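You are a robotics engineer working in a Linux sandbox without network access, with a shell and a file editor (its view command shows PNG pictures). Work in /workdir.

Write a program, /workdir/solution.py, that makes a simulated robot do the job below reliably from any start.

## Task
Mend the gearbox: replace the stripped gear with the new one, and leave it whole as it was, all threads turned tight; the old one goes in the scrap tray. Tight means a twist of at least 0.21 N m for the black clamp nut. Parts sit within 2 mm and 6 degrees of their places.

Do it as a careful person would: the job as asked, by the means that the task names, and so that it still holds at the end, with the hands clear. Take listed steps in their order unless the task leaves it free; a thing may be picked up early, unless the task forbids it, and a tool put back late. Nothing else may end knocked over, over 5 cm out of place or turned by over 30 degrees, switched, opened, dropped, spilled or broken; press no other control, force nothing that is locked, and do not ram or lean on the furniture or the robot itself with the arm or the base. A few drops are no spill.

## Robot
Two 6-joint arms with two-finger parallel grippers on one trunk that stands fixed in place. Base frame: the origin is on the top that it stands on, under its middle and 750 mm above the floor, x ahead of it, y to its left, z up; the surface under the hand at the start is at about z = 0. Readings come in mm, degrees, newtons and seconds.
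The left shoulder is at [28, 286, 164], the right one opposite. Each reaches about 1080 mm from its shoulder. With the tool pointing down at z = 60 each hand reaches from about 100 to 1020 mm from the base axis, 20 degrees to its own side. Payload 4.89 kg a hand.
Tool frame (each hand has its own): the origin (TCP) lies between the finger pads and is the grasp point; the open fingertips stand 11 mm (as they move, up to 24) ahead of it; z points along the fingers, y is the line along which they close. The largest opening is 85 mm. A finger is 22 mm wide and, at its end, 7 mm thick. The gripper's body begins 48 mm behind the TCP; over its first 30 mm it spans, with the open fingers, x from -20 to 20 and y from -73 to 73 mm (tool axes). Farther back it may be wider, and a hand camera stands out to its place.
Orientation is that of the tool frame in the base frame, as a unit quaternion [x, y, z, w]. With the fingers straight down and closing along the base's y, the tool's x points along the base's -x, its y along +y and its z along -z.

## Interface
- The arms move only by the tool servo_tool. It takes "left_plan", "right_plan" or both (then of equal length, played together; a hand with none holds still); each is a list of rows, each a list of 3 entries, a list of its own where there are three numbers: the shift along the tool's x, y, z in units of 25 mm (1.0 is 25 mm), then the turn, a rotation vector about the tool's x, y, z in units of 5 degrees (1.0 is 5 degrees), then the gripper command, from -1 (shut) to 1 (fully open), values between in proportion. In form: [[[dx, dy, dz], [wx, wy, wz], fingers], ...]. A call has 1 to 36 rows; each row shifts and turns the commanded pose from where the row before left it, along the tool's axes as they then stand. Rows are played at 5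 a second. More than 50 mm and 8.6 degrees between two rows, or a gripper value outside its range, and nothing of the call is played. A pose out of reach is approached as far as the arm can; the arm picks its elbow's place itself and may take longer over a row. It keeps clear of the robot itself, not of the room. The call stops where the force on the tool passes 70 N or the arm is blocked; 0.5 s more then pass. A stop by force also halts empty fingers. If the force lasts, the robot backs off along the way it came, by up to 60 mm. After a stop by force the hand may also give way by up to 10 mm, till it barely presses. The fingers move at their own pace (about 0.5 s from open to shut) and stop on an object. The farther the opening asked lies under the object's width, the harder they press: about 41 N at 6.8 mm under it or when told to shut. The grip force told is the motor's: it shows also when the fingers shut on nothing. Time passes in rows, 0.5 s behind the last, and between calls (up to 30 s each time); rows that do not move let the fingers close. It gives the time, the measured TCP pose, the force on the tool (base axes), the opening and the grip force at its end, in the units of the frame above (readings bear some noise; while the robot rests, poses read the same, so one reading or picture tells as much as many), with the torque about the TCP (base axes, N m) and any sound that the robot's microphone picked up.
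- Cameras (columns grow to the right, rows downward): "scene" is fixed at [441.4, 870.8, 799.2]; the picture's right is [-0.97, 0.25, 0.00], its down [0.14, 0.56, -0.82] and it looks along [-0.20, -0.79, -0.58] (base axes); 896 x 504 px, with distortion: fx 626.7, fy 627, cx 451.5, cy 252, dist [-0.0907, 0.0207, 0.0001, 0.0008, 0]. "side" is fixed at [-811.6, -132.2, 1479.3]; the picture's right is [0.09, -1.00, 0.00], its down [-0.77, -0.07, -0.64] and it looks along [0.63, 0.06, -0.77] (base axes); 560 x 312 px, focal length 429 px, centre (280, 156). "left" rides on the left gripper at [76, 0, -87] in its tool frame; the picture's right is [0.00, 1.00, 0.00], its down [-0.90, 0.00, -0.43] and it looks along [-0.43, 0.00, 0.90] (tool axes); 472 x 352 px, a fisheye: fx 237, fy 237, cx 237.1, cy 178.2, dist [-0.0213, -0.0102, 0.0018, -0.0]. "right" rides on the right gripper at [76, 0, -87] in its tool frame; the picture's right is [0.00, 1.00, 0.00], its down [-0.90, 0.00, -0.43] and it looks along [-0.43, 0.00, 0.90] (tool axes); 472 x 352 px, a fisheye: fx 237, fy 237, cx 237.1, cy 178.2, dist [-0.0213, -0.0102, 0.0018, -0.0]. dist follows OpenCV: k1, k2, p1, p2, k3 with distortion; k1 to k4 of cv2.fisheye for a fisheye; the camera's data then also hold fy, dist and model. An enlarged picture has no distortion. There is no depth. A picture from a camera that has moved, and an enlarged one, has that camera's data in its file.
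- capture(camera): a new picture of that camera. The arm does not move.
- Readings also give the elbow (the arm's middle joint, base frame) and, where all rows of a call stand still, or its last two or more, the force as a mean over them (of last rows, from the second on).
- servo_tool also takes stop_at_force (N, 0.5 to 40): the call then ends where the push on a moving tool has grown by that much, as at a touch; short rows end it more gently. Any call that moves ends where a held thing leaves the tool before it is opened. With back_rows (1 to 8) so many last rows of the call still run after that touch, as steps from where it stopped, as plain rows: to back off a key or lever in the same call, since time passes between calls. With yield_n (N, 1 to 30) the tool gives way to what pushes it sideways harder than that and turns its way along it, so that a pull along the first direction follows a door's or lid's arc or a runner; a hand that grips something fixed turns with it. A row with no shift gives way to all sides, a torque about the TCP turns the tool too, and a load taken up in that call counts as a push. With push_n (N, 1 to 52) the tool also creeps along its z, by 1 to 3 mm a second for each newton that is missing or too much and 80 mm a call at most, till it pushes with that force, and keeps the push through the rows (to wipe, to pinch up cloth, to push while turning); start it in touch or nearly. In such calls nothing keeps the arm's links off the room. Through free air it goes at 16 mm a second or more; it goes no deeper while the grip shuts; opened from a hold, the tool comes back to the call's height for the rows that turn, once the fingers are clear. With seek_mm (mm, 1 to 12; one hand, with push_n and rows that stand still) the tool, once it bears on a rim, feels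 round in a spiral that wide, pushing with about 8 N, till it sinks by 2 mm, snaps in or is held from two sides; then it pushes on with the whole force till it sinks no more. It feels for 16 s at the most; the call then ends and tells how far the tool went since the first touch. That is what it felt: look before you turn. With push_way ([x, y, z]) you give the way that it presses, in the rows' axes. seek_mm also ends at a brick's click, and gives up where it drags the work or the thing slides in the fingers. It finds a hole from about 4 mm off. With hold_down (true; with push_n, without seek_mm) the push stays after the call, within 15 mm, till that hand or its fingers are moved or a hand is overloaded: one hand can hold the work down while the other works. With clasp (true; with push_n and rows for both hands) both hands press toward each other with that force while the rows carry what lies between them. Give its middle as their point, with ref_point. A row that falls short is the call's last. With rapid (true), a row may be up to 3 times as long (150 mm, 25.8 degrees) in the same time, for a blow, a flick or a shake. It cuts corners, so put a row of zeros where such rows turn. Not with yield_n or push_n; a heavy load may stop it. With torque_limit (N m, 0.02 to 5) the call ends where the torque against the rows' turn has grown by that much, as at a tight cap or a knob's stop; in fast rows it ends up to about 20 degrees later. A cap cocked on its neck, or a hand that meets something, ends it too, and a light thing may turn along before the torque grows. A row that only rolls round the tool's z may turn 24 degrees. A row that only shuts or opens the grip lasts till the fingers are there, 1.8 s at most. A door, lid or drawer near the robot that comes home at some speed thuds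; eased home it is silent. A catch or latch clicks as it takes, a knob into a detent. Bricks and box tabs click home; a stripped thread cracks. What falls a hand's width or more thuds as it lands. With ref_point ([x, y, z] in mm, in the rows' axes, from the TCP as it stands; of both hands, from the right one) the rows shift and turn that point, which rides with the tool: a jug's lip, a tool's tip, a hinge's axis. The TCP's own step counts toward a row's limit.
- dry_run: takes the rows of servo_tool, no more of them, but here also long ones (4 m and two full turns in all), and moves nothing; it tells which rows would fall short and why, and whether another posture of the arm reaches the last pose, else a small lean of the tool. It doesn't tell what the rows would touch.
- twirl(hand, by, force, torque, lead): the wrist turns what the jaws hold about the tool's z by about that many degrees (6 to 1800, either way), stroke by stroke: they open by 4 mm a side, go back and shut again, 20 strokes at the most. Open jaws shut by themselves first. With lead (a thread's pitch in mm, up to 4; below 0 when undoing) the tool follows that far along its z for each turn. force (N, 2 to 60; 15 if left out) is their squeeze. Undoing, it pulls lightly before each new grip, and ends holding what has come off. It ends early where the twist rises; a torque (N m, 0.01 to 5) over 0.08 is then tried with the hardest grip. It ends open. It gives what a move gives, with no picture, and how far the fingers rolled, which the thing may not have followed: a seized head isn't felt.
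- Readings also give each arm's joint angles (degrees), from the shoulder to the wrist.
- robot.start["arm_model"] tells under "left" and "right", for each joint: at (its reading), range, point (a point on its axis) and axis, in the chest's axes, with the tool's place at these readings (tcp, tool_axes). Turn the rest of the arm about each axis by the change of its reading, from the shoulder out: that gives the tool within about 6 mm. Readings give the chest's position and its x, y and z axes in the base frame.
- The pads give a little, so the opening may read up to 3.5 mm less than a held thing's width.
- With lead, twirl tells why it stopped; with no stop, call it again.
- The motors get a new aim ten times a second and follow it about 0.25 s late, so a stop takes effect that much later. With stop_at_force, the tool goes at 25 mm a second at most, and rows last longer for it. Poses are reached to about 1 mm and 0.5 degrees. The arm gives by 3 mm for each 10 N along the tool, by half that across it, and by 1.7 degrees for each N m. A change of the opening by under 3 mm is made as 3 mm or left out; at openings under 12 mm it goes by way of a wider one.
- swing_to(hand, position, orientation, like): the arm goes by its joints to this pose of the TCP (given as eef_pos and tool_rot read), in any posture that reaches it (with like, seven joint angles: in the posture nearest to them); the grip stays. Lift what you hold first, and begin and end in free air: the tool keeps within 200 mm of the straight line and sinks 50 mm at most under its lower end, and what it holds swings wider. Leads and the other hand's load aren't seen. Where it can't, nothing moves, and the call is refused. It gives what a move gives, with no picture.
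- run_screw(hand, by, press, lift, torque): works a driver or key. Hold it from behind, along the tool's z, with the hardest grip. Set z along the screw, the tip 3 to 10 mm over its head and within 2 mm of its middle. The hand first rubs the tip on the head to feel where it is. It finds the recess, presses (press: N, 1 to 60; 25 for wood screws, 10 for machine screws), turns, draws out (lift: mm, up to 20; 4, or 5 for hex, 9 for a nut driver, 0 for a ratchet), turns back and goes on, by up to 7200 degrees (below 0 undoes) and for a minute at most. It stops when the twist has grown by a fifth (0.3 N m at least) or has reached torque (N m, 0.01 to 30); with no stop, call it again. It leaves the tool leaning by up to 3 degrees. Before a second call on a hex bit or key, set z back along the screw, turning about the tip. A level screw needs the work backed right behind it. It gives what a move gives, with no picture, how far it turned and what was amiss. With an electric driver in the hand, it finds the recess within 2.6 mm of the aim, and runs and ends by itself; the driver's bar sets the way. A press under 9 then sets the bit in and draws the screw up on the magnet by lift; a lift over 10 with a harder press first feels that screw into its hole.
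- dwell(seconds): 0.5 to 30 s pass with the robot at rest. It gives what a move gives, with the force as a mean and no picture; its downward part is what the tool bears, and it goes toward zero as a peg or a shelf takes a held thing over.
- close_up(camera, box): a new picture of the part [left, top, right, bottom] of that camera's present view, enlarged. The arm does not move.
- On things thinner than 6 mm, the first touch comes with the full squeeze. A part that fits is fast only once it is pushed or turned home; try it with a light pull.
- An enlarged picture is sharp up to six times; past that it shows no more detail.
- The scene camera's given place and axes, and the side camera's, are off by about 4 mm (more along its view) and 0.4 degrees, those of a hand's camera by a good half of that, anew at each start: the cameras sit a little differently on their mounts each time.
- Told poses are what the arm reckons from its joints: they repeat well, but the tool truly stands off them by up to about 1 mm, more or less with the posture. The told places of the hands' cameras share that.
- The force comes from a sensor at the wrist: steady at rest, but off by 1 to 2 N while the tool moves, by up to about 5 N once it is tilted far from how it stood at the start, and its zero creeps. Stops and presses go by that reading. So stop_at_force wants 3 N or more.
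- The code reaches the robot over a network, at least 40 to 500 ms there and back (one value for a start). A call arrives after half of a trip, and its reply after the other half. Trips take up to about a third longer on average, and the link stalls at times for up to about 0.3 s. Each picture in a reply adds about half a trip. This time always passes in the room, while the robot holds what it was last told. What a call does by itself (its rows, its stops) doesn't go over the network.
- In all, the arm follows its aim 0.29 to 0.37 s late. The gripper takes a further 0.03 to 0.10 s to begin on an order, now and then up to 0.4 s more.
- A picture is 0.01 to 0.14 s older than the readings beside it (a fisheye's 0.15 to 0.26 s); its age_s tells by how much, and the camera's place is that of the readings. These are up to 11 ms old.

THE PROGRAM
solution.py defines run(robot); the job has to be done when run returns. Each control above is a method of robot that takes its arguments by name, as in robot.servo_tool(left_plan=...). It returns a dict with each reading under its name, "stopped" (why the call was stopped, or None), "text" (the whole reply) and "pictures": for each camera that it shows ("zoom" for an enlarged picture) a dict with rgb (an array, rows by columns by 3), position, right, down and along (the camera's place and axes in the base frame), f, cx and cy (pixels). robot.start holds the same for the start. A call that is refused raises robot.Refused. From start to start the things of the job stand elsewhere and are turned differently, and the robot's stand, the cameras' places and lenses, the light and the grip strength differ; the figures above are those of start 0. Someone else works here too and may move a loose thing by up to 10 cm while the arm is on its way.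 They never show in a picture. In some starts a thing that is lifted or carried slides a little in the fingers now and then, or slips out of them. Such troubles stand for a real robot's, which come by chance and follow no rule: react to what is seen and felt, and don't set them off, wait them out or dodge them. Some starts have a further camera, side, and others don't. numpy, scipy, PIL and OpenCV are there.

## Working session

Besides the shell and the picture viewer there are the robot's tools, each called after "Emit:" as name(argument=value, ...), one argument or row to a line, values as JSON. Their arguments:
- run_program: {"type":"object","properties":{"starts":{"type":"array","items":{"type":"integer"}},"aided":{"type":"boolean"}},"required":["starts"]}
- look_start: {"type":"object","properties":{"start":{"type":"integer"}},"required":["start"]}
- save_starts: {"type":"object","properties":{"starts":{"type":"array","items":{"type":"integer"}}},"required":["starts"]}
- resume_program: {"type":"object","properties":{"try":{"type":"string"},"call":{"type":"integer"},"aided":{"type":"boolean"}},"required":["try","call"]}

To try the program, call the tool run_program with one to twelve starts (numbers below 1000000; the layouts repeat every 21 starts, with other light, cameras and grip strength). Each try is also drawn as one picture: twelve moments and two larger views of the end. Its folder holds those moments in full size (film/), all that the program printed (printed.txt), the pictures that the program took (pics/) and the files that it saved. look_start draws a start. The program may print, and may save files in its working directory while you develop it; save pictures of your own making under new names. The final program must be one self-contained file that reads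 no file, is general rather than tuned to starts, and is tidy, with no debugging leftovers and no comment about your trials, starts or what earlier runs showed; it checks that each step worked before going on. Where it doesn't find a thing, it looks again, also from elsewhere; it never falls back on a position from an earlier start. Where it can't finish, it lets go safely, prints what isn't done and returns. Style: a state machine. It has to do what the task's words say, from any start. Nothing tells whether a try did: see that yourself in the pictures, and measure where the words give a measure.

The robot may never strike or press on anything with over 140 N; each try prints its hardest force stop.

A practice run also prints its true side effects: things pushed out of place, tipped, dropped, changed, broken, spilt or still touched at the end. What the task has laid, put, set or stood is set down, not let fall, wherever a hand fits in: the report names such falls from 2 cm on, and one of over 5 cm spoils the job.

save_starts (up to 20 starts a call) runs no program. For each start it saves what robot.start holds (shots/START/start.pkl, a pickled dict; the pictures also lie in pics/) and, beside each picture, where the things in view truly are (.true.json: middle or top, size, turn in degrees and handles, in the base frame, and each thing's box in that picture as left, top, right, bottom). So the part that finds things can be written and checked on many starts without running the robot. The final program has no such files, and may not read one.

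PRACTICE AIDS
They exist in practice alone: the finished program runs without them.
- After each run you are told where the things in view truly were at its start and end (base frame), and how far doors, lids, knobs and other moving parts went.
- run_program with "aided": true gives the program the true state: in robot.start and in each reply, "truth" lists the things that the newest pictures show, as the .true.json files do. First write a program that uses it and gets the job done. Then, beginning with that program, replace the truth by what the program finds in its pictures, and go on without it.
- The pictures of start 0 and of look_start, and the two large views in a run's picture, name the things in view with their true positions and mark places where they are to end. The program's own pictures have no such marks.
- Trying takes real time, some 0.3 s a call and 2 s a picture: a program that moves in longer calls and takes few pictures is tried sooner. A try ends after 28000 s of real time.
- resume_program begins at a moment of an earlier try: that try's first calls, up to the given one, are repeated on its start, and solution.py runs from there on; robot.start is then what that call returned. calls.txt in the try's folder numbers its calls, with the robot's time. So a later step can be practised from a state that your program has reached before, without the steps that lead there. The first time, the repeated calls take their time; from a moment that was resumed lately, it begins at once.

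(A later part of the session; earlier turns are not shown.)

```bash
cd /workdir && cat src/h_eyes.py && cat build.sh && cat mock.py
```

```text
# ---------------------------------------------------------------------------------------------- finding things

ON_SHAFT, LEVEL = (0.5, 0.5, 0, 0, 0, 2), (2, 2, 0, 0, 0, 2)
IN_FINGERS, ANYHOW = (1, 1, 0.5, 0.5, 0.5, 2), (4, 4, 4, 15, 15, 3)
SURE = 0.33


def sweep(span, outline, step):
    """Turns that cover a span finely enough for a search with this step."""
    count = int(np.radians(span) * length(outline[:, 0, :2]).max() / (1.6 * step)) + 1
    count = 7 * (count // 7 + 1) if count > 3 else count
    return (np.arange(count) - (count - 1) / 2) * span / count


def locate(view, outline, guess, half, span, leeway=LEVEL):
    """Finds an outline within `half` of a guess and within a span of turns; gives how well it agrees, and its pose."""
    step = max(0.45, 1.1 / view.scale(guess[:3, 3]), half / 150, span * length(outline[:, 0]).max() / 24000)
    pose = search([view], outline, guess, half, step, sweep(span, outline, step))[0][1]
    pose = fit([view], outline, pose, leeway)
    return agreement(view, outline, pose), pose


def best_of(results):
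    return max(results, key=lambda result: result[0])


def locate_in_depth(view, outline, guess, half, span):
    """Like locate, for a camera whose place along its view is not well known."""
    step = length(view.eye - carried(guess, outline[:, 0].mean(0))) / 70
    heights = np.linspace(-12, 12, int(24 / step) + 2)
    return best_of(locate(view, outline, raised(guess, z), half, span, (2, 2, step, 0, 0, 2)) for z in heights)


def polish(views, part, pose):
    """Fits a part to several views; gives the weight of the evidence, the agreement and the pose."""
    outline = part.all_round
    for reach, reaches in ((4, (1.5, 1.5, 1) if part.toothed else (4, 3, 2)), (2, (1, 1, 0.7, 0.5))):
        pose, agreeing = triangulate(screened(views, part.screens(pose)), outline, pose, reach)
        pose = fit(screened(agreeing, part.screens(pose)), outline, pose, ANYHOW, reaches)
    views = screened(agreeing, part.screens(pose))
    shares = np.array([agreement(view, outline, pose) for view in views])
    return shares @ np.sqrt([len(visible(view, outline, pose)) for view in views]), shares.mean(), pose


def refine(views, part, guess):
    """Like polish, from a rough pose whose turn about the part's axis is not known."""
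    pose = guess if part.toothed else fit(views, part.rims, guess, ANYHOW, (3, 2, 2))
    if part.period:
        squareness = [view.sees(pose[:3, 3]) * abs(unit(view.eye - pose[:3, 3]) @ pose[:3, 2]) for view in views]
        view = views[np.argmax(squareness)]
        pose = locate(view, part.all_round, pose, 4, part.period, ANYHOW)[1]
    return polish(views, part, pose)


def lookalikes(part, pose):
    """Poses that are easily taken for this one: turned over about its widest face, or tipped another way."""
    face = max(part.discs)[1]
    axes = [pose[:3, 2], -pose[:3, 2], *directions(2 if part.period else 16)]
    return [shift(*carried(pose, face * UP)) @ tipping(UP, axis) @ shift(z=-z) for axis in axes for z in (0, face)]


def likely_poses(views, part, expected, centre, half, step):
    """Tries an expected pose and those that a hunt through a box yields, then the lookalikes of the best."""
    found = [polish(views, part, expected)]
    guesses = hunt(views, part.rims, part.toothed, centre, half, step)
    for count in (3, 1, 0):
        found = sorted(found + [refine(views, part, guess) for guess in guesses], key=lambda entry: -entry[0])
        guesses = [guess for _, _, pose in found[:count] for guess in lookalikes(part, pose)]
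    return found


def red_area(view, points):
    """Marks the red points of a grid; a dull red, as of a reflection, does not count."""
    r, g, b = np.moveaxis(view.sample(view.tone, points), -1, 0)
    red = (r - g > 0.45) & (g - b < 0.3 * (r - g)) & view.sees(points)
    return red & (r - g > 0.6 * np.median((r - g)[red])) if red.any() else red


def red_tray(views, centre, half):
    """The pose of the largest red area, if a gear fits into it."""
    points = grid([*centre[:2], 10], half, 3)
    red = ndimage.binary_fill_holes(np.any([red_area(view, points) for view in views], 0))
    depth = 3 * ndimage.distance_transform_edt(red)
    if depth.max() < 45:
        return None
    areas = ndimage.label(depth > 30)[0]
    (x, y), (long, wide), angle = cv2.minAreaRect(points[areas == areas.flat[depth.argmax()], :2].astype(np.float32))
    return upright([x, y, 0], angle + 90 * (wide > long))


class Eyes:
    """Keeps the bench up to date from the hand cameras' pictures."""

    def __init__(self, bench, room, planner):
        self.bench, self.room, self.planner = bench, room, planner
        self.overviews = []

    def overlook(self, hand):
        self.overviews.append(hand.look())
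        self.room.add(self.overviews[-1])

    def guesses(self, thing):
        """The likeliest poses of the gearbox or of the spares tray in the overviews."""
        middle, half = shift(x=300), (300, 820)
        if thing is self.bench.case:
            found = search(self.overviews, self.bench.case_sketch(), middle, half, 3, np.arange(0, 360, 4), 3)
            return [pose for _, pose in found]

        def is_light(pose):
            points = grid(pose[:3, 3], 30, 10)
            return any(view.sample(view.tone, points).mean() > np.median(view.tone[table_in(view)])
                       for view in self.overviews if view.sees(points).all())

        outline = np.vstack([thing.outline, circle(29, 10)])
        found = search(self.overviews, outline, middle, half, 3, np.arange(0, 180, 3), 8)
        return sorted((pose for _, pose in found), key=lambda pose: not is_light(pose))

    def vantages(self, point, slant=0.0):
        """Takes a hand to look down on a point from high above, each time from another side."""
        views = list(itertools.product(range(0, 360, 30), (15, 0, -15)))
        tools = np.array([pointing_down(point, yaw, lean) @ shift(14, 0, -300) for yaw, lean in views])
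        leans, taken = np.array([0.6 * abs(15 - lean - slant) for _, lean in views]), []
        for _ in range(5):
            options = []
            for hand in self.planner.hands:
                costs = self.planner.costs(hand, tools[:, None], hand.tips(), travelling=True) + leans
                costs += self.planner.effort(hand, hand.aim, tools) + 4 * slant * (not hand.calibrated)
                costs += sum(60 * np.maximum(tools[:, :3, 0] @ side, 0) for side in taken)
                options.append((-costs.min(), hand, tools[costs.argmin()]))
            merit, hand, tool = best_of(options)
            if merit == -np.inf or len(taken) == 3:
                return
            self.planner.make_way(hand, [tool])
            if self.planner.gets_to(hand, tool):
                taken.append(tool[:3, 0])
                yield hand

    def find(self, thing, guess, tries=3):
        """Looks from high above for a thing that stands upright around a guessed pose. Tells whether it is there."""
        point = guess[:3, 3] + thing.size[2] / 2 * UP
        for hand in itertools.islice(self.vantages(point), tries):
            if thing is self.bench.scrap:
                pose = red_tray([hand.look()], point, 240)
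                if pose is not None:
                    thing.pose = pose
                    return True
                continue
            view = hand.look_at(point, 170)
            if thing is self.bench.case:
                found = search([view], self.bench.case_sketch(), guess, 130, 2, np.arange(0, 360, 3))[0][1]
                outline = self.bench.case_outline(with_gears=False)
            else:
                outline, step = thing.outline, 2.0 if thing is self.bench.cover else 0.8
                found = search([view], outline, guess, 135, step, sweep(thing.period, outline, step))[0][1]
            view = hand.look_at(carried(found, outline[:, 0].mean(0)), thing.size[0] / 2 + 15)
            share, pose = locate_in_depth(view, outline, found, 8, thing.play)
            pose = raised(pose, guess[2, 3] - pose[2, 3])
            if share > SURE and not self.is_another(thing, pose):
                self.note(thing, pose)
                return True
        return False

    def is_another(self, thing, pose):
        """Tells whether what was taken for a thing at this pose is one of the known parts."""
        if thing not in self.bench.parts or thing is self.bench.cover:
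            return False
        others = [part for part in self.bench.parts if part is not thing and part in self.bench.standing()]
        return any(length(part.centre(part.pose) - thing.centre(pose)) < 11 for part in others)

    def sightings(self, part, guess, centre, half, step):
        """Looks into a box from three sides. Gives the agreement and the pose of what may be the part, best first."""
        reach = min(1.2 * half[0] + part.size[0] / 2, 200)
        views = [hand.look_at(centre, reach) for hand in self.vantages(centre, slant=25)]
        distinct = []
        for _, share, pose in likely_poses(views, part, guess, centre, half, step) if views else []:
            possible = carried(pose, part.all_round[:, 0])[:, 2].min() > -5 and not self.is_another(part, pose)
            if possible and all(apart(pose, other) > 25 for _, other in distinct):
                distinct.append((share, pose))
        return distinct

    def seek(self, part, point):
        """Looks for a part that lies anyhow around a point, or has fallen onto its seat. Tells whether it is there."""
        seat = self.bench.seats(part)[0]
        for _, guess in self.sightings(part, seat, np.array([*point[:2], 52]), (150, 150, 54), 3.0)[:3]:
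            for share, pose in self.sightings(part, guess, part.centre(guess), (24, 24, 24), 1.5)[:1]:
                if share > part.least_likeness:
                    part.pose = pose
                    return True
        return False

    def note(self, thing, pose):
        if thing is self.bench.case:
            self.bench.move_case(pose)
        else:
            thing.pose = pose

    def calibrate(self, hand, thing):
        """Works out how the camera sits on its hand, from a thing seen at several angles of the wrist."""
        is_case = thing is self.bench.case
        outline = self.bench.case_outline(with_gears=False) if is_case else thing.outline
        home, views, poses = hand.aim, [], []
        low, high = self.planner.roll_range(hand, home)
        present = hand.posture().roll[0]
        middle = np.clip(present, low + 110, high - 110) if high - low > 220 else (low + high) / 2
        for roll in np.clip(middle + np.array([-110, 0, 110]) * (1 if present < middle else -1), low, high):
            hand.roll(roll - hand.posture().roll[0])
            hand.follow([hand.aim])
            views.append(hand.look_at(carried(thing.pose, outline[:, 0].mean(0)), thing.size[0] / 2 + 12))
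            share, pose = locate_in_depth(views[-1], outline, thing.pose, 14, thing.play)
            poses.append(pose)
            if share < 0.8 * SURE:
                raise Missing(thing)
        hand.roll(present - hand.posture().roll[0])
        hand.follow([home])
        terms = np.vstack([np.hstack([np.eye(3)[:, :2], -view.pose[:3, :3]]) for view in views])
        seen = np.concatenate([pose[:3, 3] - thing.pose[2, 3] * UP for pose in poses])
        solution, misfit = np.linalg.lstsq(terms, seen, rcond=None)[:2]
        if misfit.sum() > 6:
            raise Missing(thing)
        for view in views:
            view.pose = view.pose @ shift(*solution[2:])
        self.note(thing, upright([*solution[:2], thing.pose[2, 3]], yaw_of(poses[1])))
        for view in views:
            view.screens = self.bench.screens()
        if is_case:
            self.read_gears(views[1])
            outline = self.bench.case_outline()
        pose, error = fit(views, outline, thing.pose, LEVEL, mount_leeway=(1.5, 1.5, 1.5, 0.25, 0.25, 0.25))
        self.note(thing, pose)
        hand.mount_error, hand.calibrated = hand.mount_error @ shift(*solution[2:]) @ error, True

    def read_gears(self, view):
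        """Notes how the gears in the case are turned. One of them at least has to show on its shaft."""
        shares = []
        for part in self.bench.inside():
            if part.toothed:
                still = locate(view, part.outline, part.pose, 1.5, 0, ON_SHAFT)
                turned = locate(view, part.outline, part.pose, 1.5, part.period, ON_SHAFT)
                share, pose = turned if turned[0] > still[0] + 0.05 else still
                shares.append(share)
                if share > 0.6 * SURE:
                    part.pose = upright(part.pose[:3, 3], yaw_of(pose))
        if max(shares) < SURE:
            raise Missing(self.bench.case)

    def sight_case(self, hand):
        """Measures the gearbox from close by: roughly by its rim, then finely by the gears in it."""
        bench, case = self.bench, self.bench.case
        view = hand.look_at(carried(case.pose, [-8, 0, 76]), 88)
        share, pose = locate(view, bench.case_outline(with_gears=False), case.pose, 14, 16)
        if share < 0.6 * SURE:
            raise Missing(case)
        bench.move_case(pose)
        view.screens += bench.screens()
        bench.move_case(best_of([(SURE, pose), locate(view, bench.case_outline(), pose, 5, 0)])[1])
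        self.read_gears(view)
        bench.move_case(fit([view], bench.case_outline(), case.pose, LEVEL))

    def sight(self, hand, part):
        """Measures a part that stands under the hand."""
        bench, inside = self.bench, part.place == "case"
        if not hand.calibrated:
            self.calibrate(hand, bench.case if inside else part)
        if inside:
            self.sight_case(hand)
        view = hand.look_at(carried(part.pose, [part.middle / 2, 0, part.size[2] / 2]), min(part.size[0] / 2 + 18, 85))
        view.screens = bench.screens()
        floors = (0, bench.TRAY_FLOOR) if part.toothed and not inside else (part.pose[2, 3],)
        guesses = [raised(part.pose, floor - part.pose[2, 3]) for floor in floors]
        share, pose = best_of(locate(view, part.outline, guess, 3 if inside else 15, part.play) for guess in guesses)
        if share > SURE:
            part.pose = pose
        if share <= SURE or (inside and not bench.is_seated(part)):
            raise Missing(part)

    def sight_load(self, hand):
        """Measures how a part sits in the fingers, in which it may have slid or tipped. Gives the angle of tipping."""
        part, expected = hand.load, hand.tool @ hand.hold
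        view = hand.look_at(part.centre(expected), min(part.size[0] / 2 + 14, 80))
        view.screens = []
        outline = part.outline if hand.hold[2, 2] < -0.9 else part.all_round
        share, pose = locate(view, outline, expected, 4, min(part.period, 10), IN_FINGERS)
        found = [(SURE, expected), (share + 0.1 * (share > SURE), pose)]
        for angle in (0, 9, -9, 18, -18):
            tipped = hand.tool @ shift(z=PINCH) @ turn(y=angle) @ shift(z=-PINCH) @ hand.hold
            found += [locate(view, outline, tipped @ shift(z=-down), 8, min(part.period, 20), ANYHOW)
                      for down in np.arange(0, part.size[2] - part.bite, 3)]
            share, pose = best_of(found)
            if share > 1.4 * SURE:
                break
        hand.hold = inverse(hand.tool) @ pose
        return tilt_of(inverse(expected) @ pose)

    def sight_scrap_tray(self, hand, target):
        """Makes sure that the tray's floor reaches all round the place for the stripped gear."""
        view, points = hand.look(), grid(target[:3, 3], 110, 2)
        red, seen = red_area(view, points), view.sees(points)
        stray = ndimage.binary_opening(~ndimage.binary_fill_holes(red | ~seen), iterations=2)
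        distance = length(points - target[:3, 3])
        if distance[stray].min(initial=70) < max(42, distance[red].min(initial=70) + 5):
            raise Missing(self.bench.scrap)


#!/bin/bash
cd /workdir; if [ "$1" = final ]; then cat src/*.py > solution.py; else cat src/*.py debug.py > solution.py; fi; python3 -m py_compile solution.py && wc -l solution.py
"""kinematic mock: perception replaced by truth; checks planning in all layouts"""
import sys,os
from dev import *
from truth import truth,start
import json
def full_truth(s):
    T={}
    for k in (s%21,s%21+21):
        if k<40: T.update(truth(k))
    for f in glob.glob(f'/workdir/runs/008_start{s%21}/sv*.pkl'): T.update(load(f).truth)
    for f in glob.glob(f'/workdir/overviews/{s%21}/*.pkl'): T.update(loadv(f).truth)
    T.setdefault('gearbox leaflet',dict(centre=[-170,600,133],yaw=70))
    return T
class Mock:
    class Refused(Exception): pass
    def __init__(s,n):
        s.start=start(n); s.T=full_truth(n); s.t=0; s.n=0; s.pose={}; s.op={}; s.minleaf=1e9; s.mins={}
        for h in ('left','right'):
            T=shift(*s.start[h+'_eef_pos']); T[:3,:3]=Rotation.from_quat(s.start[h+'_tool_rot']).as_matrix(); s.pose[h]=T; s.op[h]=85
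        s.thread=2100; s.on=True
        L=s.T['gearbox leaflet']; s.leaf=upright([*L['centre'][:2],0],L['yaw'])
        if carried(inverse(s.leaf),s.T['gearbox case']['centre'])[1]>0: s.leaf=s.leaf@turn(z=180)
        s.leafpts=carried(s.leaf,[[x,-96+t*140,t*265] for x in np.linspace(-210,210,30) for t in np.linspace(0,1,22)])
    def dry_run(s,**k): s.t+=.3; return {'text':'ok'}
    def servo_tool(s,**k):
        h='left' if 'left_plan' in k else 'right'; rows=k[h+'_plan']; assert 1<=len(rows)<=36; stop=None; m=s.m
        hand=[x for x in m.hands if x.name==h][0]; tw=0
        for d,w,g in rows:
            assert length(np.array(d))*25<=50 and (length(np.array(w))*5<=8.6 or (abs(w[2])*5<=24 and abs(w[0])+abs(w[1])<1e-5)),(d,w); assert -1<=g<=1
            new=s.pose[h]@shift(*np.array(d)*25)@turn(*np.array(w)*5)
            s.op[h]=max((g+1)*42.5,m.part.width if m.part and hand is m.hand else 0); s.t+=.2
            if hand.load is m.bench.nut and g==-1 and s.on:
                s.thread+=w[2]*5; tw=max(0,s.thread-2090)*.013
                if 'torque_limit' in k and tw>.12: stop='torque'
                if 'stop_at_force' in k and d[2]<0:
                    if s.thread>0: stop="row's line"; break
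                    s.on=False
            if hand.load and 'stop_at_force' in k and new[2,3]<s.pose[h][2,3]:
                isn=hand.load is m.bench.nut and m.goal=='case'
                if (new@hand.hold)[2,3]<m.target[2,3]+6*isn-1:
                    if isn: s.on=True; s.thread=1
                    stop="row's line"; break
            s.pose[h]=new
            if hand.load and hand.load.place=='hand': s.__dict__.setdefault('trail',[]).append((hand.load.name,(new@hand.hold)@shift(hand.load.middle)))
            P=Posture(hand.side,new[None]); B=np.hstack([P.whole,riding(new[None],hand.tips())])
            o=m.planner.other(hand); B0=B.copy(); B[:,4:15,3]-=21
            for n,v in (('leaf',gap(B,np.c_[s.leafpts,np.zeros(len(s.leafpts))])[0]),('other',gap(B0,o.body())[0]),('own',gap(P.end,P.root)[0]),('mast',gap(B,MAST)[0]),('slack',P.slack[0])): s.mins[n]=min(s.mins.get(n,1e9),round(v))
            if os.environ.get('LEAF'):
                gl=np.array([gap(B[:,i:i+1],np.c_[s.leafpts,np.zeros(len(s.leafpts))])[0] for i in range(B.shape[1])]) if gap(B,np.c_[s.leafpts,np.zeros(len(s.leafpts))])[0]<float(os.environ['LEAF']) else None
                if gl is not None:
                    import traceback; i=gl.argmin(); print('LEAF',h,round(gl[i]),BALLS[i],B[0,i].round(),'room',m.room.gaps(B)[0,i].round(),ps(new),[f.name for f in traceback.extract_stack()[3:-1]])
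            if stop: break
        s.t+=.8; s.n+=1
        o={'stopped':stop,'text':'','time':s.t}
        for h in s.pose: o.update({h+'_eef_pos':s.pose[h][:3,3],h+'_tool_rot':Rotation.from_matrix(s.pose[h][:3,:3]).as_quat(),h+'_opening':s.op[h],h+'_wrist_force':[0,0,0],h+'_wrist_torque':[0,0,tw],h+'_finger_force':33})
        return o
def go(n,run=None,seed=None):
    r=Mock(n); m=r.m=Mender(r); T=r.T; b=m.bench; E=m.eyes
    P=lambda k,z=0,c='centre':upright([*T[k][c][:2],z],T[k]['yaw'])
    def overlook(hand):
        if getattr(r,'done',0): return
        r.done=1; fs=[f'/workdir/runs/{run}/v00{k}.pkl' for k in range(1,7)] if run else glob.glob(f'/workdir/overviews/{n%21}/*.pkl')
        if fs:
            for f in fs: m.room.add(loadv(f))
        else:
            R=m.room; loc=carried(inverse(r.leaf),R.floor); occ=(abs(loc[...,0])<215)&(abs(loc[...,1])<100)
            occ|=(R.floor[...,0]>(330 if n%21==12 else 620))
            R.seen_free[:]=R.seen_free|~occ[...,None]
            for s in (1,-1,0): R.seen_free[length(R.floor-[60*abs(s),420*s,0])<85,0]=False
    E.overlook=overlook
    globals()['red_tray']=sys.modules['dev'].red_tray=lambda *a:P('gears scrap',0,'top')
    E.guesses=lambda t:[P('gearbox case') if t is b.case else P('new gear')]
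    def find(t,g,tries=3):
        for hand in E.vantages(g[:3,3]+t.size[2]/2*UP): E.note(t,g); return True
    E.find=find
    def cal(h,t): m.planner.roll_range(h,h.aim); h.calibrated=True; r.t+=12; return True
    E.calibrate=cal
    for k in dir(E):
        if k.startswith('sight') or k.startswith('confirm'): setattr(E,k,lambda *a,**k:True)
    rng=np.random.default_rng(seed); moved=set()
    def sight(h,p):
        h.calibrated or cal(h,p)
        if seed is not None and p.place=='table' and h.aim[2,3]<120 and p not in moved:
            moved.add(p)
            for _ in range(30):
                d=rng.choice([30,40,60,95]) if p.pose[2,3]<1 else 30
                q=shift(*d*heading(rng.uniform(0,360)))@p.pose; F=riding(q[None],p.balls())[0]
                loc=carried(inverse(r.leaf),F[:,:3]); gl=np.maximum(abs(loc[:,0])-210,abs(loc[:,1])-97).min()
                if p.pose[2,3]>1 or (min(t.level_distance(F[:,:3]).min() for t in b.standing() if t is not p)>25 and gl>25 and m.room.bare_radius(F[:,:3]).min()>5):
                    p.pose=q; out.append('%s~(%d,%d)'%(p.name[:3],*q[:2,3])); raise Missing(p)
    E.sight=sight
    msgs=[]; worst=[0]
    def pr(*a):
        worst[0]=max(worst[0],m.setbacks+1)
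        if 'not where' not in a[0]: msgs.append(a[0])
    if seed is not None: sys.modules['dev'].print=pr
    for h in m.hands: h.look=lambda:None
    tv=m.planner.travel
    def travel(h,g):
        try: tv(h,g)
        except Trouble:
            if os.environ.get('WHY'): why(m.planner,h,g); sys.exit()
            raise
    m.planner.travel=travel
    out=[]; rel=m.release
    def release():
        out.append('%s:%s%s>%s'%(m.part.name[:3],m.hand.name[0],'%.0f'%(180-tilt_of(m.hand.aim)) if tilt_of(m.hand.aim)<175 else '',m.goal[0] if m.goal!='table' else '(%d,%d)'%tuple(m.target[:2,3]))); return rel()
    m.release=release
    m.leave_off=lambda:None
    t=time.time(); m.run()
    R=m.room; H=((R.distances<0)*R.cells[...,2]+10*(R.distances<0)).max(2)
    im=np.dstack([H*0.85,(R.bare>0)*np.clip(60+R.bare,0,120),H*0.85]).astype(np.uint8)
    for th in (b.case,b.scrap,b.spares): im[th.level_distance(R.floor)<0]=(0,160,255) if th is b.case else 170
    im=cv2.resize(im,None,fx=3,fy=3,interpolation=0)
    for name,p in r.trail: cv2.circle(im,tuple(((p[:2,3]-R.floor[0,0,:2])*.3+1)[::-1].astype(int).tolist()),{'cov':14,'cla':5}.get(name[:3],10) if p[2,3]<3 else 2,{'cov':(255,255,0),'cla':(255,255,255),'out':(0,80,255)}.get(name[:3],(0,220,220)),1)
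    cv2.imwrite('v/lay%d.png'%n,im[90:300,60:540]); out.append('H%d'%max([0]+[p[2,3] for k,p in r.trail if k=='cover']))
    print(n,'OK' if m.nut_twist else 'FAIL','t%.0f n%d cpu%.0f'%(r.t,r.n,time.time()-t),m.room.back,*r.mins.values(),' '.join(out),*([run,seed,'W%d'%worst[0],dict(__import__('collections').Counter(msgs))] if run else []),flush=True)
if __name__=='__main__':
    for n in map(int,sys.argv[1:]): go(n)
```

```bash
cd /workdir && cat src/g_plan.py && cat debug.py
```

```text
# ---------------------------------------------------------------------------------------------- planning

HOVER_HEIGHT, HANDOVER_GAP, ARM_GAP = 152.0, 70.0, 22.0


def hovering(tool):
    return raised(tool, max(HOVER_HEIGHT - tool[2, 3], 0.0))


def stood_off(tool, by):
    """A hovering pose drawn back so that the camera looks past a held part."""
    return shift(*-by * unit(tool[:3, 0] * [1, 1, 0])) @ hovering(tool)


def waiting(side, swing, reach=400):
    """A pose high up for an idle arm that is swung outward by an angle."""
    point = shoulder_of(side) + reach * heading(side * swing) + 134 * heading(side * (swing - 90))
    return pointing_down([*point[:2], 650], side * swing)


class Planner:
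    """Chooses poses and ways that keep the arms clear of each other, of the mast and of what is on the table.

    A pose has two margins: `firm` to the robot and the known things, which has to be positive, and `loose` to the
    space that was not seen free, which is only preferred.
    """

    def __init__(self, hands, room):
        self.hands, self.room, self.things = hands, room, list
        self.failed, self.bumps = [], []

    def other(self, hand):
        return next(other for other in self.hands if other is not hand)

    def rests(self, hand):
        """The poses in which an idle arm has room to wait."""
        poses = np.array([waiting(hand.side, swing, reach) for swing in (15, 0, 35, -20) for reach in (400, 320)])
        return poses[self.margins(hand, poses, hand.tips())[0] > 0]

    def margins(self, hand, tools, tips, travelling=True):
        """For each pose the firm margin (but for the other arm), each ball's loose margin, and the balls."""
        posture, tips = Posture(hand.side, tools), riding(tools, tips)
        balls = np.hstack([posture.whole, tips])
        checked = balls if travelling else posture.whole
        firm = [posture.slack, gap(np.hstack([posture.end, tips]), posture.root) - ARM_GAP,
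                gap(balls[:, posture.root.shape[1]:], MAST) - 6, gap(posture.root, MAST) + 15,
                (balls[..., 0] - balls[..., 3]).min(1) - self.room.back,
                (posture.end[..., 2] - posture.end[..., 3]).min(1) - 8]
        firm += [3 * ((thing.distance(checked[:, 3:, :3]) - checked[:, 3:, 3]).min(1) - 4) for thing in self.things()]
        firm += [length(tools[:, :3, 3] - point) - 60 for who, point in self.bumps if who is hand]
        behind = (posture.root[:, :5, 0] - posture.root[:, :5, 3]).min(1) - self.room.open_behind
        return np.min(firm, 0), np.column_stack([self.room.gaps(checked[:, posture.root.shape[1]:]), behind]), balls

    def costs(self, hand, options, tips, travelling=False):
        """Rates options, each a row of poses that the hand has to take. What can't be done costs without end."""
        options = np.asarray(options)
        shape = options.shape[:2]
        firm, loose, balls = self.margins(hand, options.reshape(-1, 4, 4), tips, travelling)
        firm = firm.reshape(shape).min(1) * self.swings_to(hand, options[:, 0])
        loose = np.minimum.reduceat(loose, [0, hand.posture().middle.shape[1]], 1).reshape(len(options), -1)
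        balls, other = balls.reshape(*shape, -1, 4)[firm > 0], self.other(hand)
        if len(balls):
            apart_by = [gap(balls, arm).min(1) - ARM_GAP for arm in other.body(self.rests(other))]
            firm[firm > 0] = np.minimum(firm[firm > 0], np.max(apart_by, 0))
        cost = np.maximum(30 - firm, 0) + (0.5 * np.maximum(20 - loose, 0) + 2 * np.maximum(5 - loose, 0)).sum(1)
        return np.where(firm > 0, cost + 100 * self.failures(hand, options).sum(1), np.inf)

    def swings_to(self, hand, tools):
        """Tells for each pose whether the shoulder's housing gets there without sweeping through something."""
        swings = np.linspace(hand.posture().swing, Posture(hand.side, tools).swing, 16)
        housing = shoulder_of(hand.side) + HOUSING_OFFSET * heading(swings - 90 * hand.side)
        distances = [thing.distance(housing) for thing in self.things()]
        return np.all([distance.min(0) > np.minimum(distance[0] - 1, HOUSING_RADIUS) for distance in distances], 0)

    def failures(self, hand, tools):
        """How often the hand has come to grief at each of these poses."""
        return sum(((np.abs(tools - pose) < [0.25, 0.25, 0.1, 15]).all((-2, -1))
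                    for who, pose in self.failed if who is hand), np.zeros(tools.shape[:-2]))

    def effort(self, hand, start, goals):
        """Roughly the seconds that it takes to get to each of the goals."""
        goals = np.asarray(goals)
        rolls = Posture(hand.side, goals).roll - hand.posture(start).roll
        return np.maximum(np.abs(rolls) / 40, length(goals[:, :3, 3] - start[:3, 3]) / 220)

    def retires(self, hand):
        """Tries to take a hand up to a rest; tells whether it got there."""
        rests = sorted(self.rests(hand), key=lambda rest: self.failures(hand, rest))
        return any(self.gets_to(hand, rest) for rest in rests[:3])

    def backs_out(self, hand):
        """Tries to take a hand away from the other arm: up to a rest, or with a load toward its own side."""
        if not hand.load:
            return self.retires(hand)
        goals = np.array([shift(x, y * hand.side) @ hand.aim for y in (200, 300, 120) for x in (80, 0, 160, -80)])
        costs = self.costs(hand, goals[:, None], hand.tips(), travelling=True)
        return costs.min() < 50 and self.gets_to(hand, goals[costs.argmin()])

    def make_way(self, hand, poses, later=()):
        """Sees that the other arm is clear of these poses. A hand that hems it in backs out first."""
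        if not (self.clears(hand, poses, later) or self.backs_out(hand) and self.clears(hand, poses, later)):
            self.failed.append((hand, poses[0]))
            raise Trouble(f"the {self.other(hand).name} arm cannot make way")

    def clears(self, hand, poses, later=()):
        """Tries to send the other arm to a rest that is out of the way of these poses, and best of the later ones too.

        Tells whether it is there.
        """
        other = self.other(hand)
        rests = np.array([other.aim] * int(other.aim[2, 3] > 410) + list(self.rests(other)))

        def room_for(*tools):
            return np.minimum([gap(hand.body(np.array(tools)), arm).min() for arm in other.body(rests)], 70)

        there, room = room_for(*poses), room_for(hand.aim, *poses) + 0.2 * room_for(*next(self.ways(hand, poses[0])))
        merits = room + 0.5 * room_for(*poses, *later) - np.arange(len(rests)) - 20 * self.failures(other, rests)
        ranked = [index for index in np.argsort(-merits) if there[index] >= min(there.max() - 2, 40)]
        choices = [rests[index] for index in ranked[:4] if room[index] >= min(room[ranked[0]], 40)]
        return any(np.allclose(rest, other.aim, atol=1) or self.gets_to(other, rest) for rest in choices)

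    def ways(self, hand, goal):
        """Tracks from the hand's aim to a goal, the lowest and shortest first."""
        shoulder = shoulder_of(hand.side)

        def lifted(pose, height):
            away = (carried(pose, -WRIST * UP) - shoulder) * [1, 1, 0]
            pull = max(length(away) - 90 - np.sqrt(790 ** 2 - (height + 80) ** 2), 0)
            return shift(*(height - pose[2, 3]) * UP - pull * unit(away)) @ pose

        def round_shoulder(start, end, bulge):
            swings = np.linspace(hand.posture(start).swing[0], hand.posture(end).swing[0], 5)
            frames = [upright(shoulder, swing) for swing in swings]
            first, last = (inverse(frames[k]) @ pose @ shift(z=-WRIST) for k, pose in ((0, start), (-1, end)))
            wrists = between(first, last, roll=hand.roll_between(start, end), count=4)
            return [frame @ shift(x=bulge) @ wrist @ shift(z=WRIST) for frame, wrist in zip(frames[1:-1], wrists)]

        yield hand.through(goal)
        ends, half = (hand.aim, goal), (goal - hand.aim)[:2, 3] / 2
        to_corner = np.sign(half[0]) * half * [-1, 1]
        heights = sorted({round(pose[2, 3]) for pose in ends} | {200, 260, 330, 420})
        for height in [height for height in heights if min(pose[2, 3] for pose in ends) - 1 < height < 500]:
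            start, end = (pose if height < pose[2, 3] + 5 else lifted(pose, height) for pose in ends)
            middle = between(start, end, roll=hand.roll_between(start, end), count=2)[0]
            yield hand.through(start, end, goal)
            for aside in ([70, 0], [-70, 0], 0.6 * to_corner, to_corner):
                yield hand.through(start, shift(*aside) @ middle, end, goal)
            for bulge in (0, 70):
                yield hand.through(start, *round_shoulder(start, end, bulge), end, goal)

    def shortfall(self, hand, track):
        """How much room a track lacks. It need not have more than there is at its ends."""
        firm, loose, balls = self.margins(hand, np.array([hand.aim, *subdivided(hand.aim, track, 16)]), hand.tips())
        firm = np.minimum(firm, gap(balls, self.other(hand).body()) - ARM_GAP)
        lack = np.maximum(2 * (min(0, firm[0] - 1, firm[-1] - 1) - firm),
                          (np.minimum(12, loose[[0, -1]].min(0) - 3) - loose).max(1))
        return np.linalg.norm(np.maximum(lack, 0), 4)

    def eased(self, hand, track):
        """Bends a track here and there for as long as that gives it more room; gives its shortfall and the track."""
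        least, chance = self.shortfall(hand, track), np.random.default_rng(len(self.failed))
        along = np.arange(1, len(track) + 1) / len(track)
        for _ in range(120):
            bump = np.sqrt(along * (1 - along)) * np.exp(-((along - chance.random()) / chance.uniform(0.1, 0.5)) ** 2)
            push = chance.normal(0, [30, 30, 30, 15]) * chance.uniform(0.3, 2)
            bent = [shift(*share * push[:3]) @ pose @ turn(z=share * push[3]) for share, pose in zip(bump, track)]
            shortfall = self.shortfall(hand, bent)
            if shortfall < least:
                least, track = shortfall, bent
            if not least:
                break
        return least, subdivided(hand.aim, track, 49)

    def free_way(self, hand, goal):
        """A track to the goal that the arm can follow. A little less room will do once other plans have failed."""
        tight = []
        for track in self.ways(hand, goal):
            shortfall = self.shortfall(hand, track)
            if shortfall:
                tight.append((shortfall, track))
            elif hand.can_follow(track):
                return track
        best, allowed = None, min(8 + 3 * len(self.failed), 35)
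        for _, track in sorted(tight, key=lambda entry: entry[0])[:4]:
            shortfall, track = self.eased(hand, track)
            if shortfall < allowed and hand.can_follow(track):
                best, allowed = track, shortfall
            if not allowed:
                break
        return best

    def gets_to(self, hand, goal):
        """Tries to take a hand to a pose in free air; tells whether it got there."""
        start, track = hand.aim, self.free_way(hand, goal)
        if track and not hand.follow(track + track[-1:]):
            return True
        if track:
            self.bumps.append((hand, hand.aim[:3, 3]))
            hand.retrace([start, *track])
        self.failed += [(hand, goal), (self.other(hand), self.other(hand).aim)]
        return False

    def travel(self, hand, goal):
        if not self.gets_to(hand, goal):
            raise Trouble(f"the {hand.name} arm found no free way")

    def meeting(self, giver, grasps):
        """A pose in the air for the giver's load, and the grasp by which the other hand can take it there."""
        taker = self.other(giver)
        places = itertools.product((200, 280, 360), (-80, 0, 80), (220, 380), range(0, 360, 30), range(0, 360, 90))
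        options = [(upright(point, yaw) @ turn(y=90) @ turn(z=roll), grasp)
                   for *point, yaw, roll in places for grasp in grasps]
        giving = np.array([pose @ inverse(giver.hold) for pose, _ in options])
        taking = np.array([pose @ grasp.tool for pose, grasp in options])
        firm = gap(Posture(giver.side, giving).whole, Posture(taker.side, taking).whole) - 50
        costs = 0.05 * giving[:, 2, 3]
        for (hand, tools), back in itertools.product(((giver, giving), (taker, taking)), (0, HANDOVER_GAP)):
            tools = tools @ shift(z=-back)
            margin, loose, _ = self.margins(hand, tools, hand.tips())
            firm = np.minimum(firm, margin)
            costs += np.maximum(30 - loose.min(1), 0) + 100 * self.failures(hand, tools)
        if firm.max() <= 0:
            raise Trouble("the hands have no room to meet")
        return options[np.where(firm > 0, costs + np.maximum(80 - firm, 0), np.inf).argmin()]

    def roll_range(self, hand, tool):
        """The widest span of wrist angles through which the hand can roll at a pose."""
        rolls = np.linspace(3 - ROLL_LIMIT, ROLL_LIMIT - 3, 45)
        tools = np.array([tool @ turn(z=roll) for roll in rolls - hand.posture(tool).roll])
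        firm, loose, balls = self.margins(hand, tools, finger_balls(40), travelling=False)
        firm = np.minimum(firm, gap(balls, self.other(hand).body()) - ARM_GAP)
        free = firm > min(0, firm.max() - 3)
        for needed in (8, -10, -np.inf):
            spans = ndimage.label(free & (loose.min(1) > needed))[0]
            span = rolls[spans == 1 + np.bincount(spans, minlength=2)[1:].argmax()]
            if len(span) > 14 or (len(span) > 4 and needed == -np.inf):
                return span[0], span[-1]
        raise Trouble(f"the {hand.name} hand has no room to turn")




# ======================= development wrapper
import builtins, pickle, time as _time, os as _os, traceback as _tb
_T={'t':0.0,'n':0,'pic':0,'truth':{}, 'cpu':_time.process_time()}
def log(*a):
    with open('log.txt','a') as f: builtins.print('%d/%.0f'%(_T['n'],_T['t']),*a,file=f)
def print(*a):
    log('PRINT',*a); builtins.print(*a)
def _f(v,n=1): return '('+' '.join('%.*f'%(n,x) for x in v)+')'
def _ps(T): return '%s y%.1f t%.1f'%(_f(T[:3,3]),yaw_of(T),tilt_of(T))
class _Robot:
    def __init__(s,r): s._r=r; s.start=r.start; s.Refused=r.Refused
    def __getattr__(s,name):
        f=getattr(s._r,name)
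        def g(**k):
            o=f(**k); _T['n']+=1; _T['t']=o.get('time') or _T['t']
            if name=='servo_tool':
                h='left' if 'left_plan' in k else 'right'
                log('   ',h[0],len(k[h+'_plan']),{a:b for a,b in k.items() if 'plan' not in a and a!='push_way'} or '',_f(o[h+'_eef_pos']),'q%.0f'%o[h+'_joint angles'][6],'F',_f(o[h+'_wrist_force']),'T%.2f'%o[h+'_wrist_torque'][2],'op',o[h+'_opening'],o[h+'_finger_force'],
                    *[l.replace("the force on the tool changed by as much as was asked; the commanded pose now lies on the row's line, as far along as the tool got",'touch')[:260] for l in o['text'].split('\n') if not l.startswith(('time','left_','right_','chest','right joints','left joints'))])
            if name=='dry_run' and 'fall short' in o['text']: log('    DRY',o['text'][:200])
            if o.get('truth'): _T['truth']={t['name']:t for t in o['truth']}
            return o
        return g
_N={'gearbox':'gearbox case','pinion':'brass pinion','output gear':'orange output gear','cover':'clear gearbox cover','clamp nut':'black clamp nut'}
def _err(th,pose=None):
    t=_T['truth'].get(_N.get(th.name,th.name)); pose=th.pose if pose is None else pose
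    if not t or pose is None: return ''
    return 'err %s y%.0f truetilt %s'%(_f(carried(pose,[th.middle,0,th.size[2]/2])-t['centre']),wrap(yaw_of(pose)-t['yaw'],th.period or 1e-3),t['tilt'])
def _wrap(cls,name,after=None,before=None):
    f=getattr(cls,name)
    def g(*a,**k):
        if before: before(*a,**k)
        r=f(*a,**k)
        if after: after(r,*a,**k)
        return r
    g.__name__=name; setattr(cls,name,g)
def _saveview(v,hand,*a):
    _T['pic']+=1; v.id=_T['pic']
    pickle.dump(dict(data=v.data,err=hand.mount_error,tool=v.tool,opening=v.opening,truth=_T['truth'],hand=hand.name,load=hand.load and hand.load.name,hold=hand.hold,
        things={t.name:(t.pose,getattr(t,'place',None)) for t in [_T['m'].bench.case,_T['m'].bench.scrap,_T['m'].bench.spares]+_T['m'].bench.parts},state=_T.get('state'),part=_T['m'].part and _T['m'].part.name),open('v%03d.pkl'%v.id,'wb'))
_wrap(Hand,'look',_saveview); _wrap(Hand,'look_at',_saveview)
_locate=locate
def locate(view,outline,guess,*a,**k):
    r=_locate(view,outline,guess,*a,**k)
    if not _T.get('quiet'): log('      loc v%s n%d share %.2f'%(getattr(view,'id','?'),len(outline),r[0]),_ps(r[1]),'d',_f(r[1][:3,3]-guess[:3,3]),'%.1f'%wrap(yaw_of(r[1])-yaw_of(guess)))
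    return r
_wrap(Eyes,'sight',lambda r,s,h,p,*a,**k:log('  sight',p.name,r,_ps(p.pose),_err(p)))
_wrap(Eyes,'sight_case',lambda r,s,h,*a,**k:log('  sight_case',r,_ps(s.bench.case.pose),_err(s.bench.case)))
_wrap(Eyes,'sight_load',lambda r,s,h:log('  sight_load','%.1f'%r,'hold',_f(h.hold[:3,3]),_ps(h.tool@h.hold),_err(h.load,h.tool@h.hold)))
_wrap(Eyes,'find',lambda r,s,t,*a,**k:log('  find',t.name,r,t.pose is not None and _ps(t.pose),_err(t)))
_wrap(Eyes,'calibrate',lambda r,s,h,t:log('  calibrate',h.name,r,_f(h.mount_error[:3,3],2),_f(turn_of(h.mount_error),2),_err(t)))
_wrap(Hand,'settle',lambda r,h,g,*a:log('    settle',_f(h.tool[:3,3]-g[:3,3],2),_f(turn_of(inverse(g)@h.tool),2)))
_wrap(Mender,'sink',lambda r,m:log('  sink height %.1f'%m.height()))
def _quiet(*a): _T['quiet']=True
def _sightings(r,s,p,*a): _T['quiet']=False; log('  sightings',p.name,'v%d'%_T['pic'],*['| %.2f %s %s'%(x,_ps(q),_err(p,q)) for x,q in r[:2]])
_wrap(Eyes,'sightings',_sightings,_quiet)
_wrap(Bench,'sort_in',lambda r,b,p:log('  sort_in',p.name,p.place,_ps(p.pose),_err(p)))
_wrap(Mender,'plan',lambda r,m,h:log('  plan',m.hand.name,'lean',m.grasp.lean,'w',m.grasp.width,_ps(r),'taker',m.taker and m.taker.name))
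def _enter(n):
    def f(s,*a):
        _T['state']=n; log('STATE',n,s.part and s.part.name,s.goal,s.hand and s.hand.name,'cpu%.0f'%(_time.process_time()-_T['cpu']))
    return f
for _n in STATES if 'STATES' in globals() else 'survey identify approach take unscrew lift hand_over set_down release aim seat catch_thread tighten run_down recover withdraw search'.split():
    if hasattr(Mender,_n): _wrap(Mender,_n,before=_enter(_n))
def run(robot):
    try:
        m=_T['m']=Mender(_Robot(robot)); m.run()
    except Exception: log(_tb.format_exc()); raise
    log('END')
```

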